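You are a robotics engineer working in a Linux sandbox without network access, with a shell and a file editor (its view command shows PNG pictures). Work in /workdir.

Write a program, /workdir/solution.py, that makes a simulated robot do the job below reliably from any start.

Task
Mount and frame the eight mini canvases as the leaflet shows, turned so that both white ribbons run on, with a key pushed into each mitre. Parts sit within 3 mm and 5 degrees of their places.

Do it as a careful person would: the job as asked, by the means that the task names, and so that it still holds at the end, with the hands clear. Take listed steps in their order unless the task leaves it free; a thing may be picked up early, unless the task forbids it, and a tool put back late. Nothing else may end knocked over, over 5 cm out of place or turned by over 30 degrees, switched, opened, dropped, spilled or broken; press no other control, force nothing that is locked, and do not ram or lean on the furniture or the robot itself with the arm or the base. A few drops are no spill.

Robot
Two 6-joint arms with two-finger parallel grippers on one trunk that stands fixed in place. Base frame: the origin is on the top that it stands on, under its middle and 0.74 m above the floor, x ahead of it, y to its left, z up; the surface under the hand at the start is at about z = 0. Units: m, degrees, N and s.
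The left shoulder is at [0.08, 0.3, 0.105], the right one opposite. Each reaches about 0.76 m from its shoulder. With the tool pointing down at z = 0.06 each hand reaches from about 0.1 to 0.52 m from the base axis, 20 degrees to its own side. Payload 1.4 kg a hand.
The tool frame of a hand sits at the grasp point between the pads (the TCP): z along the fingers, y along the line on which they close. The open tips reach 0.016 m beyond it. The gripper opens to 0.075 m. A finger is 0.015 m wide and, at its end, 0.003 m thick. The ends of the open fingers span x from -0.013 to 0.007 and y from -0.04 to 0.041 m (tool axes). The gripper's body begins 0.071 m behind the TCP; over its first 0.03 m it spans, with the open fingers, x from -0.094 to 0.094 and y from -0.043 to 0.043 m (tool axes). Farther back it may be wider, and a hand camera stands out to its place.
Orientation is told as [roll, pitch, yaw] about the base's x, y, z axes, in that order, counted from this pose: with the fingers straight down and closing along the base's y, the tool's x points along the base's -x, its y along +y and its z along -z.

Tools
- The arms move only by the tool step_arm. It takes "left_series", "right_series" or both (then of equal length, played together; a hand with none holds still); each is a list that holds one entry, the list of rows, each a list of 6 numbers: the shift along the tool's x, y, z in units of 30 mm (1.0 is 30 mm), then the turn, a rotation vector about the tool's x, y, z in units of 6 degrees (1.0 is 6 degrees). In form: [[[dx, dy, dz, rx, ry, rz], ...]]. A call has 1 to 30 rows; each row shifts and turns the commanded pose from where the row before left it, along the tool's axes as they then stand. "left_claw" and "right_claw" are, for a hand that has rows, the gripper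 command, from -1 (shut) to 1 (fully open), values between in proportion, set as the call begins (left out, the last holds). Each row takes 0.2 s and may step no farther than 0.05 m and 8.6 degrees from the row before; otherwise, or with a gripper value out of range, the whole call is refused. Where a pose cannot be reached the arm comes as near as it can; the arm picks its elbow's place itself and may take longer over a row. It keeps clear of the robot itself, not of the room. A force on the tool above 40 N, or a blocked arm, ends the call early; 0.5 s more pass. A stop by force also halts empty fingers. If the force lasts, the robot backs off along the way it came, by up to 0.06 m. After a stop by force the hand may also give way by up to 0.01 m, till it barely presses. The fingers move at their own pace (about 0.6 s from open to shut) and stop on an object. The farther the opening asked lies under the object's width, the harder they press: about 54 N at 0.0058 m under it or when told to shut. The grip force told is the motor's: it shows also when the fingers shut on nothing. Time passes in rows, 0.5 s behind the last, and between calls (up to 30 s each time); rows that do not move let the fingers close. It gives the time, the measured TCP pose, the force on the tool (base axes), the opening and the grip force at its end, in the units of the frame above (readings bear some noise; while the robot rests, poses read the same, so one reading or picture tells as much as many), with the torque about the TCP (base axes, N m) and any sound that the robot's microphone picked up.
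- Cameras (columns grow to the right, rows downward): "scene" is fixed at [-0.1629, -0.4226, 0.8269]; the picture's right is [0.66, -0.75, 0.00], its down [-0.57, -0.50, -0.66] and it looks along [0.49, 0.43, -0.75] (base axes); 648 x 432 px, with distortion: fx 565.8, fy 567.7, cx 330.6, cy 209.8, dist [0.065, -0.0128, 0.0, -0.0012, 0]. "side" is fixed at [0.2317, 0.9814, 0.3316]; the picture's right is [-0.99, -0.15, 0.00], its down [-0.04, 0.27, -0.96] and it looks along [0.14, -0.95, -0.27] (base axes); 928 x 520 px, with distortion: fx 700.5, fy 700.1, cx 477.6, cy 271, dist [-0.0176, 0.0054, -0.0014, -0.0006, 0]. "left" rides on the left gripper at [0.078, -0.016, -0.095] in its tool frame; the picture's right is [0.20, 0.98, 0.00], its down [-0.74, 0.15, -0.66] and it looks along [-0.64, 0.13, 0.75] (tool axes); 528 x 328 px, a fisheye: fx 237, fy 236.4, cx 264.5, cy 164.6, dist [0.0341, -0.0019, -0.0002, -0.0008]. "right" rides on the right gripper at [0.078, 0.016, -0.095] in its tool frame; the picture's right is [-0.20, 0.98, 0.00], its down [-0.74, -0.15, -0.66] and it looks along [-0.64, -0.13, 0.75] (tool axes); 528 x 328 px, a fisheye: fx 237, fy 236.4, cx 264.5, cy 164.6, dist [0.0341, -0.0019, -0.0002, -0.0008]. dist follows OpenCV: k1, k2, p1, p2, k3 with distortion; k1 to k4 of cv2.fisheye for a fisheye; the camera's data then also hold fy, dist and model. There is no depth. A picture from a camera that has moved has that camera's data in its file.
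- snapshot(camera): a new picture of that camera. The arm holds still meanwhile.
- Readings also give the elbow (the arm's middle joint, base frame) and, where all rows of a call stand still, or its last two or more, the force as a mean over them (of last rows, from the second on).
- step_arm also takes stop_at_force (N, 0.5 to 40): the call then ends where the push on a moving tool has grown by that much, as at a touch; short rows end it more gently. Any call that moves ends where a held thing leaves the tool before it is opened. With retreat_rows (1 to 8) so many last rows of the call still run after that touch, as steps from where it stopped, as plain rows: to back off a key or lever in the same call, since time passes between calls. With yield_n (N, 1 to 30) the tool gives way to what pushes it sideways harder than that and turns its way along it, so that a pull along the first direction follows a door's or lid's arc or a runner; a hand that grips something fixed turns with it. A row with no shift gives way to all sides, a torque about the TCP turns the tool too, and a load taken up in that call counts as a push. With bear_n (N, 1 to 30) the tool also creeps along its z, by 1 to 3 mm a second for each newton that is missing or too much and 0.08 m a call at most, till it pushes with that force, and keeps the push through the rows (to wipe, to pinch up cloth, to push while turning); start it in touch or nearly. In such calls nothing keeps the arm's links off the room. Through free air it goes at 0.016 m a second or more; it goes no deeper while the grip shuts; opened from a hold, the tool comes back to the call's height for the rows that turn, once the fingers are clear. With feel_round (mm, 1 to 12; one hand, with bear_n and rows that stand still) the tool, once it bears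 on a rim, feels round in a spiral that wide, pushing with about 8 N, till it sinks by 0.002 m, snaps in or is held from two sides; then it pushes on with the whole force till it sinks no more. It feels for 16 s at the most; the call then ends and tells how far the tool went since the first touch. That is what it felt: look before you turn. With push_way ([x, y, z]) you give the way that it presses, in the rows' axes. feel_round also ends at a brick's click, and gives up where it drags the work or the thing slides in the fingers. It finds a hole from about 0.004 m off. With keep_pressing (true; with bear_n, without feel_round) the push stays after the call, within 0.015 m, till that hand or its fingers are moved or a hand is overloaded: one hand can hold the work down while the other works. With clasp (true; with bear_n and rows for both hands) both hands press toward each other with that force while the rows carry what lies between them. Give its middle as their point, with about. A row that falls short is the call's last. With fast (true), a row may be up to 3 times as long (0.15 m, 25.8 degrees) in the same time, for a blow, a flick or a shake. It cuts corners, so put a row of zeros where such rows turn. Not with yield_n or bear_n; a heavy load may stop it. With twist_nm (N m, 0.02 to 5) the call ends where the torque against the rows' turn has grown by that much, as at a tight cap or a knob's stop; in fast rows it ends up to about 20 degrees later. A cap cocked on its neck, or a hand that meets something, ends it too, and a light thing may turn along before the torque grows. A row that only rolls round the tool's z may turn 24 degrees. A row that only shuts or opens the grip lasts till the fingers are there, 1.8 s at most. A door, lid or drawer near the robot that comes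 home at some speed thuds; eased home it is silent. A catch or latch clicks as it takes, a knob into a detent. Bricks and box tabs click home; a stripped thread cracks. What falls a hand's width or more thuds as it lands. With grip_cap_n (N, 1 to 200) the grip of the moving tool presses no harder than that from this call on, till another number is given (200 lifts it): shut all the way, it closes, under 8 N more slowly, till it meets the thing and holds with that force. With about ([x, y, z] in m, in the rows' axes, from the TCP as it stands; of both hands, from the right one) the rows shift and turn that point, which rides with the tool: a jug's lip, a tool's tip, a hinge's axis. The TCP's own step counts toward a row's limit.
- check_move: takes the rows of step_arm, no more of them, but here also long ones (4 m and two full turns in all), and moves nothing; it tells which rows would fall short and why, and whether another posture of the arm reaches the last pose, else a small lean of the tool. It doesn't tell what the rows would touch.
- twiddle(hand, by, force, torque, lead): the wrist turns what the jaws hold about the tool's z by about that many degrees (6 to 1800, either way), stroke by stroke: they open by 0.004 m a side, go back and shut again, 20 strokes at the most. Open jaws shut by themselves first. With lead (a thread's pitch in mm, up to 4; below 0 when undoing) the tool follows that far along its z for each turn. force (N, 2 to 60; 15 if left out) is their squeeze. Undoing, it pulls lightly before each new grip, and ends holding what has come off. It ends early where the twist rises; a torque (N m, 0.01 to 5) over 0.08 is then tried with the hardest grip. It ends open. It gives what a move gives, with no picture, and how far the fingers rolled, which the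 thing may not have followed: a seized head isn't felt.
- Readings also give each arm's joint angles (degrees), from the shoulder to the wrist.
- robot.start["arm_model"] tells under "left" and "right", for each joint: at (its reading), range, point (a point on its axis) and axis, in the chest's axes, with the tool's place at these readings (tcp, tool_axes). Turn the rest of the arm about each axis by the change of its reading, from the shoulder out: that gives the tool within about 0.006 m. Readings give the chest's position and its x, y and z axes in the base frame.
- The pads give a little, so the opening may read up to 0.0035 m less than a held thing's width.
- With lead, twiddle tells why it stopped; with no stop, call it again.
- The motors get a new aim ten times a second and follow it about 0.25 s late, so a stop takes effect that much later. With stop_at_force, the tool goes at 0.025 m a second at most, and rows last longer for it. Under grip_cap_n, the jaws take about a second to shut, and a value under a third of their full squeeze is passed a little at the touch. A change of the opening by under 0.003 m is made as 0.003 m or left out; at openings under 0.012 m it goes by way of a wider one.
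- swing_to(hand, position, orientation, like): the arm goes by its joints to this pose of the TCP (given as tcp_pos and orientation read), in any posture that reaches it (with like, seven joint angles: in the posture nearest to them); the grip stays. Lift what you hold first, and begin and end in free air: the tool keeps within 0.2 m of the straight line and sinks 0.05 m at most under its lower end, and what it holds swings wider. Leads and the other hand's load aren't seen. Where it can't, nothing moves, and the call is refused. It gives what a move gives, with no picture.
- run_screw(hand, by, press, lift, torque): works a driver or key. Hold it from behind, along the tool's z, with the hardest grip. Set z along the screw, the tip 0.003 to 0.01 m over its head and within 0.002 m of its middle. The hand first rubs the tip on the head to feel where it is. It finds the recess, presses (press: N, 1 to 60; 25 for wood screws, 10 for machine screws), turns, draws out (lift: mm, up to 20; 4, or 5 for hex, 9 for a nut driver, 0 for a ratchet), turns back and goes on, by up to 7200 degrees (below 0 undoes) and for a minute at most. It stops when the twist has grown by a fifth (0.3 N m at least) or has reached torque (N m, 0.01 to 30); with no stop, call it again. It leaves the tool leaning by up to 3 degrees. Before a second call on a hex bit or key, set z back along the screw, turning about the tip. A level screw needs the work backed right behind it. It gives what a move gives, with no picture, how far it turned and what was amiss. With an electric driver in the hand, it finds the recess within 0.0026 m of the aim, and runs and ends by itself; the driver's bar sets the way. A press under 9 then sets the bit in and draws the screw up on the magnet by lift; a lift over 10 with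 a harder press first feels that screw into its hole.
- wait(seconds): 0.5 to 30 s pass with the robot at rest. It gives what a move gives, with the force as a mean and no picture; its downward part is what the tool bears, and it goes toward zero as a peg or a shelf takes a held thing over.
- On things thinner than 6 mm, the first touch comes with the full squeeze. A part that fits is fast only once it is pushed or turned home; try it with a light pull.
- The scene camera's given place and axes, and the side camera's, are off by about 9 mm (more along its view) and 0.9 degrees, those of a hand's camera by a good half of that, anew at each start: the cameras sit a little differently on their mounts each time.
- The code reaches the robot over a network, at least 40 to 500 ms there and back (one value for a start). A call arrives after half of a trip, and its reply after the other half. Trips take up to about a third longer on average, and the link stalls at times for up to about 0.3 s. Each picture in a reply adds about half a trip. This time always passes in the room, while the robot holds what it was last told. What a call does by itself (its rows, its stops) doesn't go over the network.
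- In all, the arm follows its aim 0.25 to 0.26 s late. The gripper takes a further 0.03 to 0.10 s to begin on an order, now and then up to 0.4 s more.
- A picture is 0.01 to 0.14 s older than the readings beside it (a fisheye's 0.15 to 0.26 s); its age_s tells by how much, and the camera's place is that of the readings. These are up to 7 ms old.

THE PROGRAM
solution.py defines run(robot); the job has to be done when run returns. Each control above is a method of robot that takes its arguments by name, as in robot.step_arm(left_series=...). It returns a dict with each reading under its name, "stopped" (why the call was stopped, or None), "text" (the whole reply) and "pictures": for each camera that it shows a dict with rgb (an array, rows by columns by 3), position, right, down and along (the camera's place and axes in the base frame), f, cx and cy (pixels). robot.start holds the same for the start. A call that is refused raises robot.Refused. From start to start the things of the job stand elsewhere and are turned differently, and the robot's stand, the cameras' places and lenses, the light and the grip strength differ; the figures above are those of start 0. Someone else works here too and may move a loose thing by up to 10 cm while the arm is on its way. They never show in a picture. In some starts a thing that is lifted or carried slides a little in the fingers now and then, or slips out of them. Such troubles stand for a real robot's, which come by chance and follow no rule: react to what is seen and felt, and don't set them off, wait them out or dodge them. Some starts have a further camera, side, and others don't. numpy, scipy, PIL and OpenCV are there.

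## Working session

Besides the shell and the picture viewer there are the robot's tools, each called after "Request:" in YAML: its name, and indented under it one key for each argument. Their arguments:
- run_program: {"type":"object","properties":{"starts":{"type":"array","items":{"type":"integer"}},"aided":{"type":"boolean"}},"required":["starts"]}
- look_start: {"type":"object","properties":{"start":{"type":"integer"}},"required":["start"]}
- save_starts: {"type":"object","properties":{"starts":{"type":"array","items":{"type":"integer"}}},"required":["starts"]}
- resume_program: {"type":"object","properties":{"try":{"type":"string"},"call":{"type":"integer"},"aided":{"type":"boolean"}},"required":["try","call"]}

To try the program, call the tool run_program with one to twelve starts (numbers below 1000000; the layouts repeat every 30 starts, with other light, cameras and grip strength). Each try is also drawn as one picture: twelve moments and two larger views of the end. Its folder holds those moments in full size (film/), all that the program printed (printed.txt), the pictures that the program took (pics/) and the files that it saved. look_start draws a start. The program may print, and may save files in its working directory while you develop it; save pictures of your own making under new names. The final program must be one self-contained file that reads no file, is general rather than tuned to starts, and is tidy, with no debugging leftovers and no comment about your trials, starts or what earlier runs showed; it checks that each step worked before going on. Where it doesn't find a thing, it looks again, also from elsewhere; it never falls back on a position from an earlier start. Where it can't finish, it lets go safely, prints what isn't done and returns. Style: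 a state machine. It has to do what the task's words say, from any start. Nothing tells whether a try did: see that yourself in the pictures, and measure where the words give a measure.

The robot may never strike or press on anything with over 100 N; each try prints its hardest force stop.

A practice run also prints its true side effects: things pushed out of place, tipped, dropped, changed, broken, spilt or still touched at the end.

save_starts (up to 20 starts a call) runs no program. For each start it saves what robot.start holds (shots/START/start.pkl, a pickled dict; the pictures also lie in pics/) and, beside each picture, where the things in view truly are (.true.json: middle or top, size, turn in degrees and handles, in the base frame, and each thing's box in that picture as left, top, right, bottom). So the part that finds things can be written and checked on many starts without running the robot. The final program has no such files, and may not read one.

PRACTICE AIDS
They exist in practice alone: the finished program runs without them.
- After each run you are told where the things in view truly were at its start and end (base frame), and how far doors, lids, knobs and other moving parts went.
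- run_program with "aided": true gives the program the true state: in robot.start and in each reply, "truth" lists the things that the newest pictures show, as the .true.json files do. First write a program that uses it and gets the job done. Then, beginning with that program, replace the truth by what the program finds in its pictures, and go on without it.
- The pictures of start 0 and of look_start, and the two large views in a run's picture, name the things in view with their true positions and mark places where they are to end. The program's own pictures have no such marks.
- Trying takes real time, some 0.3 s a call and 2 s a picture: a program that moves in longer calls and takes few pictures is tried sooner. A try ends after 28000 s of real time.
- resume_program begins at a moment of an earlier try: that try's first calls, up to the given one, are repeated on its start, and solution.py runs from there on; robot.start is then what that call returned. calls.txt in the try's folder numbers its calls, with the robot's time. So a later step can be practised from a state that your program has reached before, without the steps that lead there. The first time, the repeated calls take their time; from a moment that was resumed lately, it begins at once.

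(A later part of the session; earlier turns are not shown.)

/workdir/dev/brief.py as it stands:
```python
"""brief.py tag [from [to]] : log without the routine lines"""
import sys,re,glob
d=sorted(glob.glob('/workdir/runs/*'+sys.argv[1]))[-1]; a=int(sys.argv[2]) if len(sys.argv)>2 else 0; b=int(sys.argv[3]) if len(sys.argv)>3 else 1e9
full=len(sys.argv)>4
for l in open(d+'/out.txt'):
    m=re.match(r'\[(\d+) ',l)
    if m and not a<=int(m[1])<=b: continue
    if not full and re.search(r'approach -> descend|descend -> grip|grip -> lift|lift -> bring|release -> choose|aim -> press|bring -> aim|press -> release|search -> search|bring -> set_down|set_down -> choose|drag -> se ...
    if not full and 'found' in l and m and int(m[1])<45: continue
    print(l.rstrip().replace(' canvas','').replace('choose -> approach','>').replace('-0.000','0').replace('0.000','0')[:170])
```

View /workdir/v/a.png

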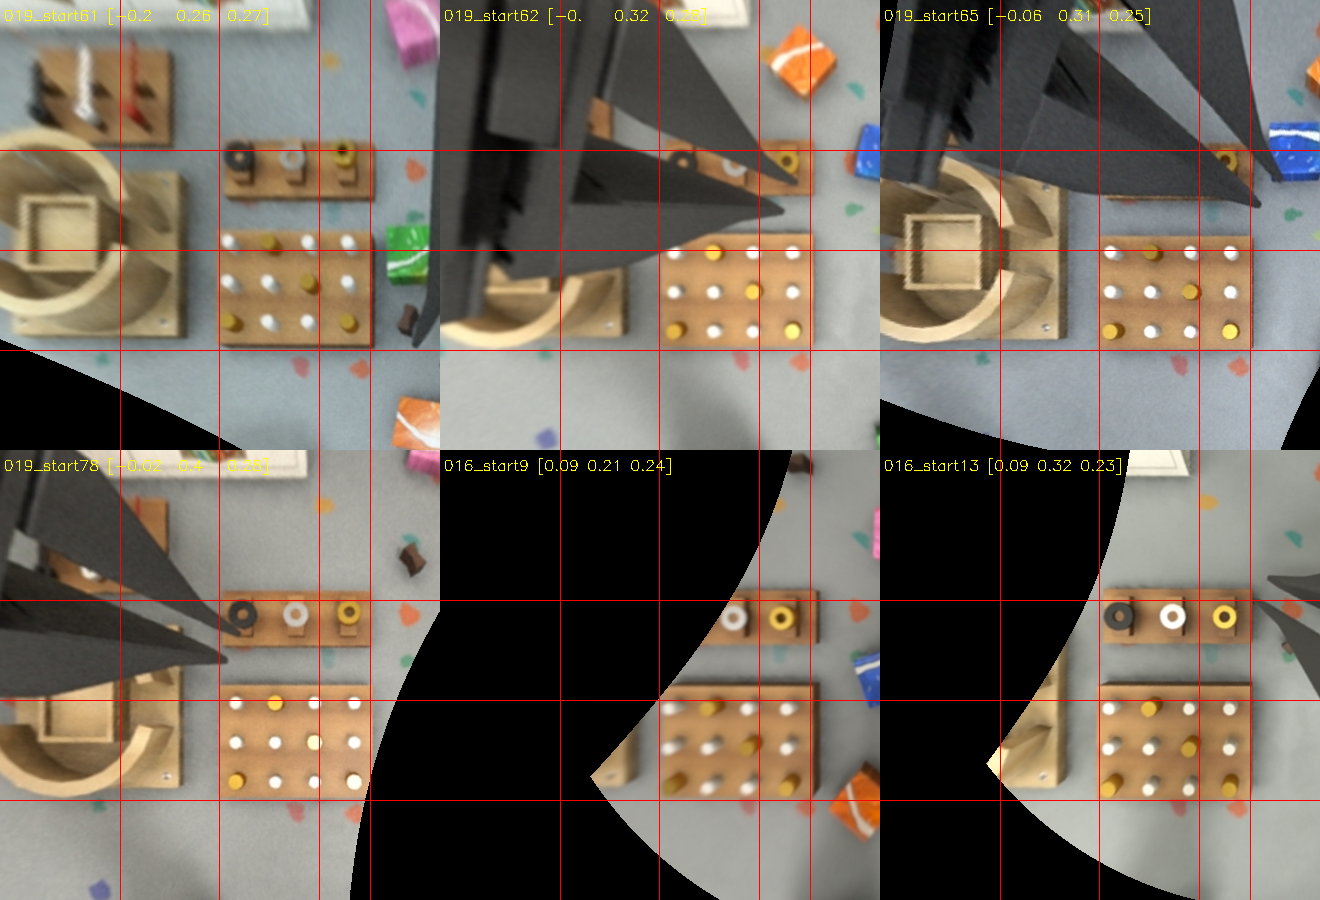

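```bash
cd /workdir/dev && export OMP_NUM_THREADS=1 OPENBLAS_NUM_THREADS=1; python brief.py 019_start62 40 260 | tail -32; cat desc.py; python desc.py 019_start62 150 260 | tail -40; python brief.py 019_start76 40 400 | tail -22
```

```text
[57 125s] > green (0.119 0.131 0 y12 t0) right cost 0.46 pitch 0 seat (0.353 -0.224 0.022 y-90 t0) sb0
[80 165s] > yellow (0.157 -0.215 0 y23 t0) right cost 0.66 pitch 0 seat (0.287 -0.224 0.022 y-90 t0) sb0
[102 210s] > red (0.226 -0.491 -0.001 y-6 t0) right cost 0.98 pitch 20 seat (0.288 -0.094 0.022 y-90 t0) sb0
[123 247s] > blue (0.418 0.151 0 y167 t0) left cost 1.15 pitch 20 seat (0.353 -0.094 0.022 y-90 t0) sb0
[151 299s] > pink (0.632 0.159 0 y-52 t0) left cost 1.60 pitch 36 STAGE (0.122 -0.122 0 y-100 t0) sb0
[161 320s] descend -> search [-28.73  -1.96 -38.05   0.20   0.13   0.06]
[161 320s] > pink (0.631 0.159 0 y-54 t0) left cost 1.63 pitch 36 STAGE (0.122 -0.122 0 y-100 t0) sb1
[179 352s]    MOVED pink held [   6.50    0.03   19.91   -0.42 -148.46   -0.22]
[181 355s]    MOVED pink held [   7.80   -0.01   20.93   -0.36 -144.54   -0.06]
[186 363s] > purple (0.159 -0.338 0 y36 t0) right cost 1.54 pitch 32 STAGE (0.238 -0.407 0 y-81 t0) sb0
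[202 400s] > purple (0.236 -0.406 0 y-81 t0) right cost 0.05 pitch 0 seat (0.353 -0.029 0.022 y-90 t0) sb0
[225 440s] > orange (0.511 0.233 0 y139 t0) left cost 0.88 pitch 10 STAGE (0.165 -0.033 0 y85 t0) sb0
[239 474s] > orange (0.165 -0.032 0 y85 t0) right cost 0.00 pitch 0 seat (0.288 -0.159 0.022 y-90 t0) sb0
"""desc.py tag a b : the grip error before and after each look of approach/descend"""
from snap import *
from vis import *
g=load(); globals().update(g)
np.set_printoptions(precision=1,suppress=True,linewidth=200,floatmode='fixed')
M=Moments(g,sys.argv[1]); U=np.repeat([1e3,1/DEG],3)
for c in M.S:
    if int(sys.argv[2])<=c<=int(sys.argv[3]) and set(M.S[c]['stack'])&{'descend','approach'}:
        sc,arm,pic,part,st=M.at(c); E=lambda:to_vector(inv(part.pose@st['grip'])@arm.tool())*U
        e0=E(); mv=sc.recheck(arm,pic,part,lying(3,.4/part.size[0]**.7)); seen=sc.observe(arm,pic,sc.nearby(arm,.3)); _,f=sc.match(arm,pic,[part])
        v=View(sc,arm,pic); F=Finder(v,part)
        print(c,st['stack'][1],e0,'->',E(),'moved' if mv else '',part in seen,'%.2f'%f.shares[0],np.round(F.overlap(part.pose),2)*100,F.agrees(),'z %.1f'%(part.pose[2,3]*1e3),arm.force)
153 approach [  9.0  -0.9 -47.1   0.6   0.9  -1.0] -> [  8.2  -0.3 -47.0   0.3   0.9  -1.2]  True 0.78 [86.0  8.0] True z 0.2 [-4.7  0.3 -0.1]
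155 descend [ 3.5  2.5 -0.6  0.0  0.1 -0.5] -> [ 3.4  2.3 -1.0 -0.6  0.2 -1.2]  True 0.72 [82.0  9.0] True z 0.1 [-7.6  1.6 -0.8]
157 descend [-1.0 -0.6  1.1 -0.2  0.1 -0.1] -> [-1.1 -0.9  1.5 -0.0  0.1 -0.0]  True 0.74 [82.0  7.0] True z 0.3 [-7.6  0.3 -1.4]
159 descend [-1.7 -0.9  1.0  0.1 -0.0  0.3] -> [-0.7 -1.8  1.8  0.0  0.2  0.1]  True 0.72 [82.0  8.0] True z 0.5 [ 7.8 -1.3  0.8]
163 approach [ -0.3  -1.0 -49.1  -0.1  -0.2   0.3] -> [ -0.8  -0.3 -48.6   0.3  -0.2   0.8]  True 0.85 [87.0  9.0] True z 0.5 [ 7.6 -1.2  1.6]
165 descend [ 3.5  1.3 -2.0  0.2  0.1 -0.3] -> [ 3.1  1.7 -3.2 -0.3  0.2 -0.7]  True 0.76 [83.0  8.0] True z 0.2 [-7.8  1.6  0.4]
167 descend [-1.8 -0.6  1.0 -0.1  0.0  0.0] -> [-1.4 -0.8  1.2 -0.2  0.2 -0.2]  True 0.65 [82.0  8.0] True z 0.3 [-2.9  0.0  0.0]
189 approach [  0.3  -0.5 -50.0  -0.4  -0.4   0.4] -> [ -0.1  -1.0 -50.0  -0.2  -0.4   0.3]  True 0.77 [78.0 11.0] True z -0.0 [0.5 0.1 1.7]
191 descend [  0.8   1.1 -20.5  -0.2   0.3  -0.2] -> [  0.3   1.3 -20.6  -0.2   0.3  -0.2]  True 0.79 [77.0  7.0] True z 0.0 [0.5 1.2 2.1]
193 descend [ 1.9  0.8 -0.2 -0.1  0.1 -0.2] -> [ 1.8  0.8 -0.2 -0.1  0.1 -0.2]  False 0.42 [80.0 11.0] True z 0.0 [-0.4  0.4  1.9]
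204 approach [ -0.5   0.4 -51.4  -0.1  -0.3   0.4] -> [  0.3   0.8 -51.4  -0.1  -0.2   0.2]  True 0.88 [71.0  3.0] True z 0.0 [ 2.2 -1.5  1.7]
206 descend [-0.2  0.3  0.0 -0.1 -0.3  0.1] -> [ 0.8  0.4  0.7 -0.0  0.0  0.3]  True 0.78 [67.0  4.0] True z -0.1 [-0.8  1.1  1.7]
228 approach [  2.7   0.9 -51.5  -0.1   0.2  -0.4] -> [  2.9   1.7 -51.4   0.0   0.2  -0.5]  True 0.94 [82.0  5.0] True z 0.1 [-5.3  0.9 -0.7]
230 descend [-0.3  0.6 -1.4 -0.1  0.0 -0.0] -> [-0.2  0.0 -1.4  0.1  0.1  0.2]  True 0.96 [81.0  5.0] True z 0.1 [-0.2  0.2  2.1]
243 approach [ -0.1  -0.5 -49.9   0.1  -0.7   0.4] -> [  0.0  -0.2 -49.9   0.1  -0.8   0.3]  True 0.96 [83.0  4.0] True z 0.0 [ 0.9 -0.8  0.9]
245 descend [-1.2  0.4  0.9 -0.1 -0.7  0.2] -> [-0.2  0.4  0.9 -0.1 -0.7  0.4]  True 0.93 [85.0  5.0] True z -0.0 [1.4 0.5 1.5]
[304 559s] > pink (0.591 0.366 0 y134 t0) left cost 0.47 pitch 26 DRAG (0.556 0.346 0 y134 t0) sb3
[311 573s]    LOST pink False
[312 573s]    found pink (0.586 0.361 0 y135 t0)
[312 573s] > pink (0.586 0.361 0 y135 t0) left cost 0.40 pitch 20 DRAG (0.551 0.341 0 y135 t0) sb4
[319 587s]    LOST pink False
[322 590s]    found pink (0.580 0.357 0 y136 t0)
[322 590s] > pink (0.580 0.357 0 y136 t0) left cost 0.47 pitch 26 DRAG (0.580 0.397 0 y136 t0) sb5
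[329 602s]    LOST pink False
[334 609s]    found pink (0.582 0.366 0 y135 t0)
[334 609s] > pink (0.582 0.366 0 y135 t0) left cost 0.42 pitch 20 DRAG (0.562 0.400 0 y135 t0) sb6
[341 622s]    LOST pink False
[342 622s]    found pink (0.580 0.374 0 y135 t0)
[342 622s] > pink (0.580 0.374 0 y135 t0) left cost 0.43 pitch 20 DRAG (0.560 0.409 0 y135 t0) sb7
[349 634s]    LOST pink False
[350 634s]    found pink (0.576 0.384 0 y135 t0)
[350 634s] > pink (0.576 0.384 0 y135 t0) left cost 0.43 pitch 20 DRAG (0.556 0.418 0 y135 t0) sb8
[357 645s]    LOST pink False
[358 645s]    found pink (0.574 0.391 0 y136 t0)
[358 645s] > pink (0.574 0.391 0 y136 t0) left cost 0.43 pitch 20 DRAG (0.554 0.425 0 y136 t0) sb9
[365 656s]    LOST pink False
[366 656s]    found pink (0.570 0.400 0 y136 t0)
[366 656s] choose -> None
```

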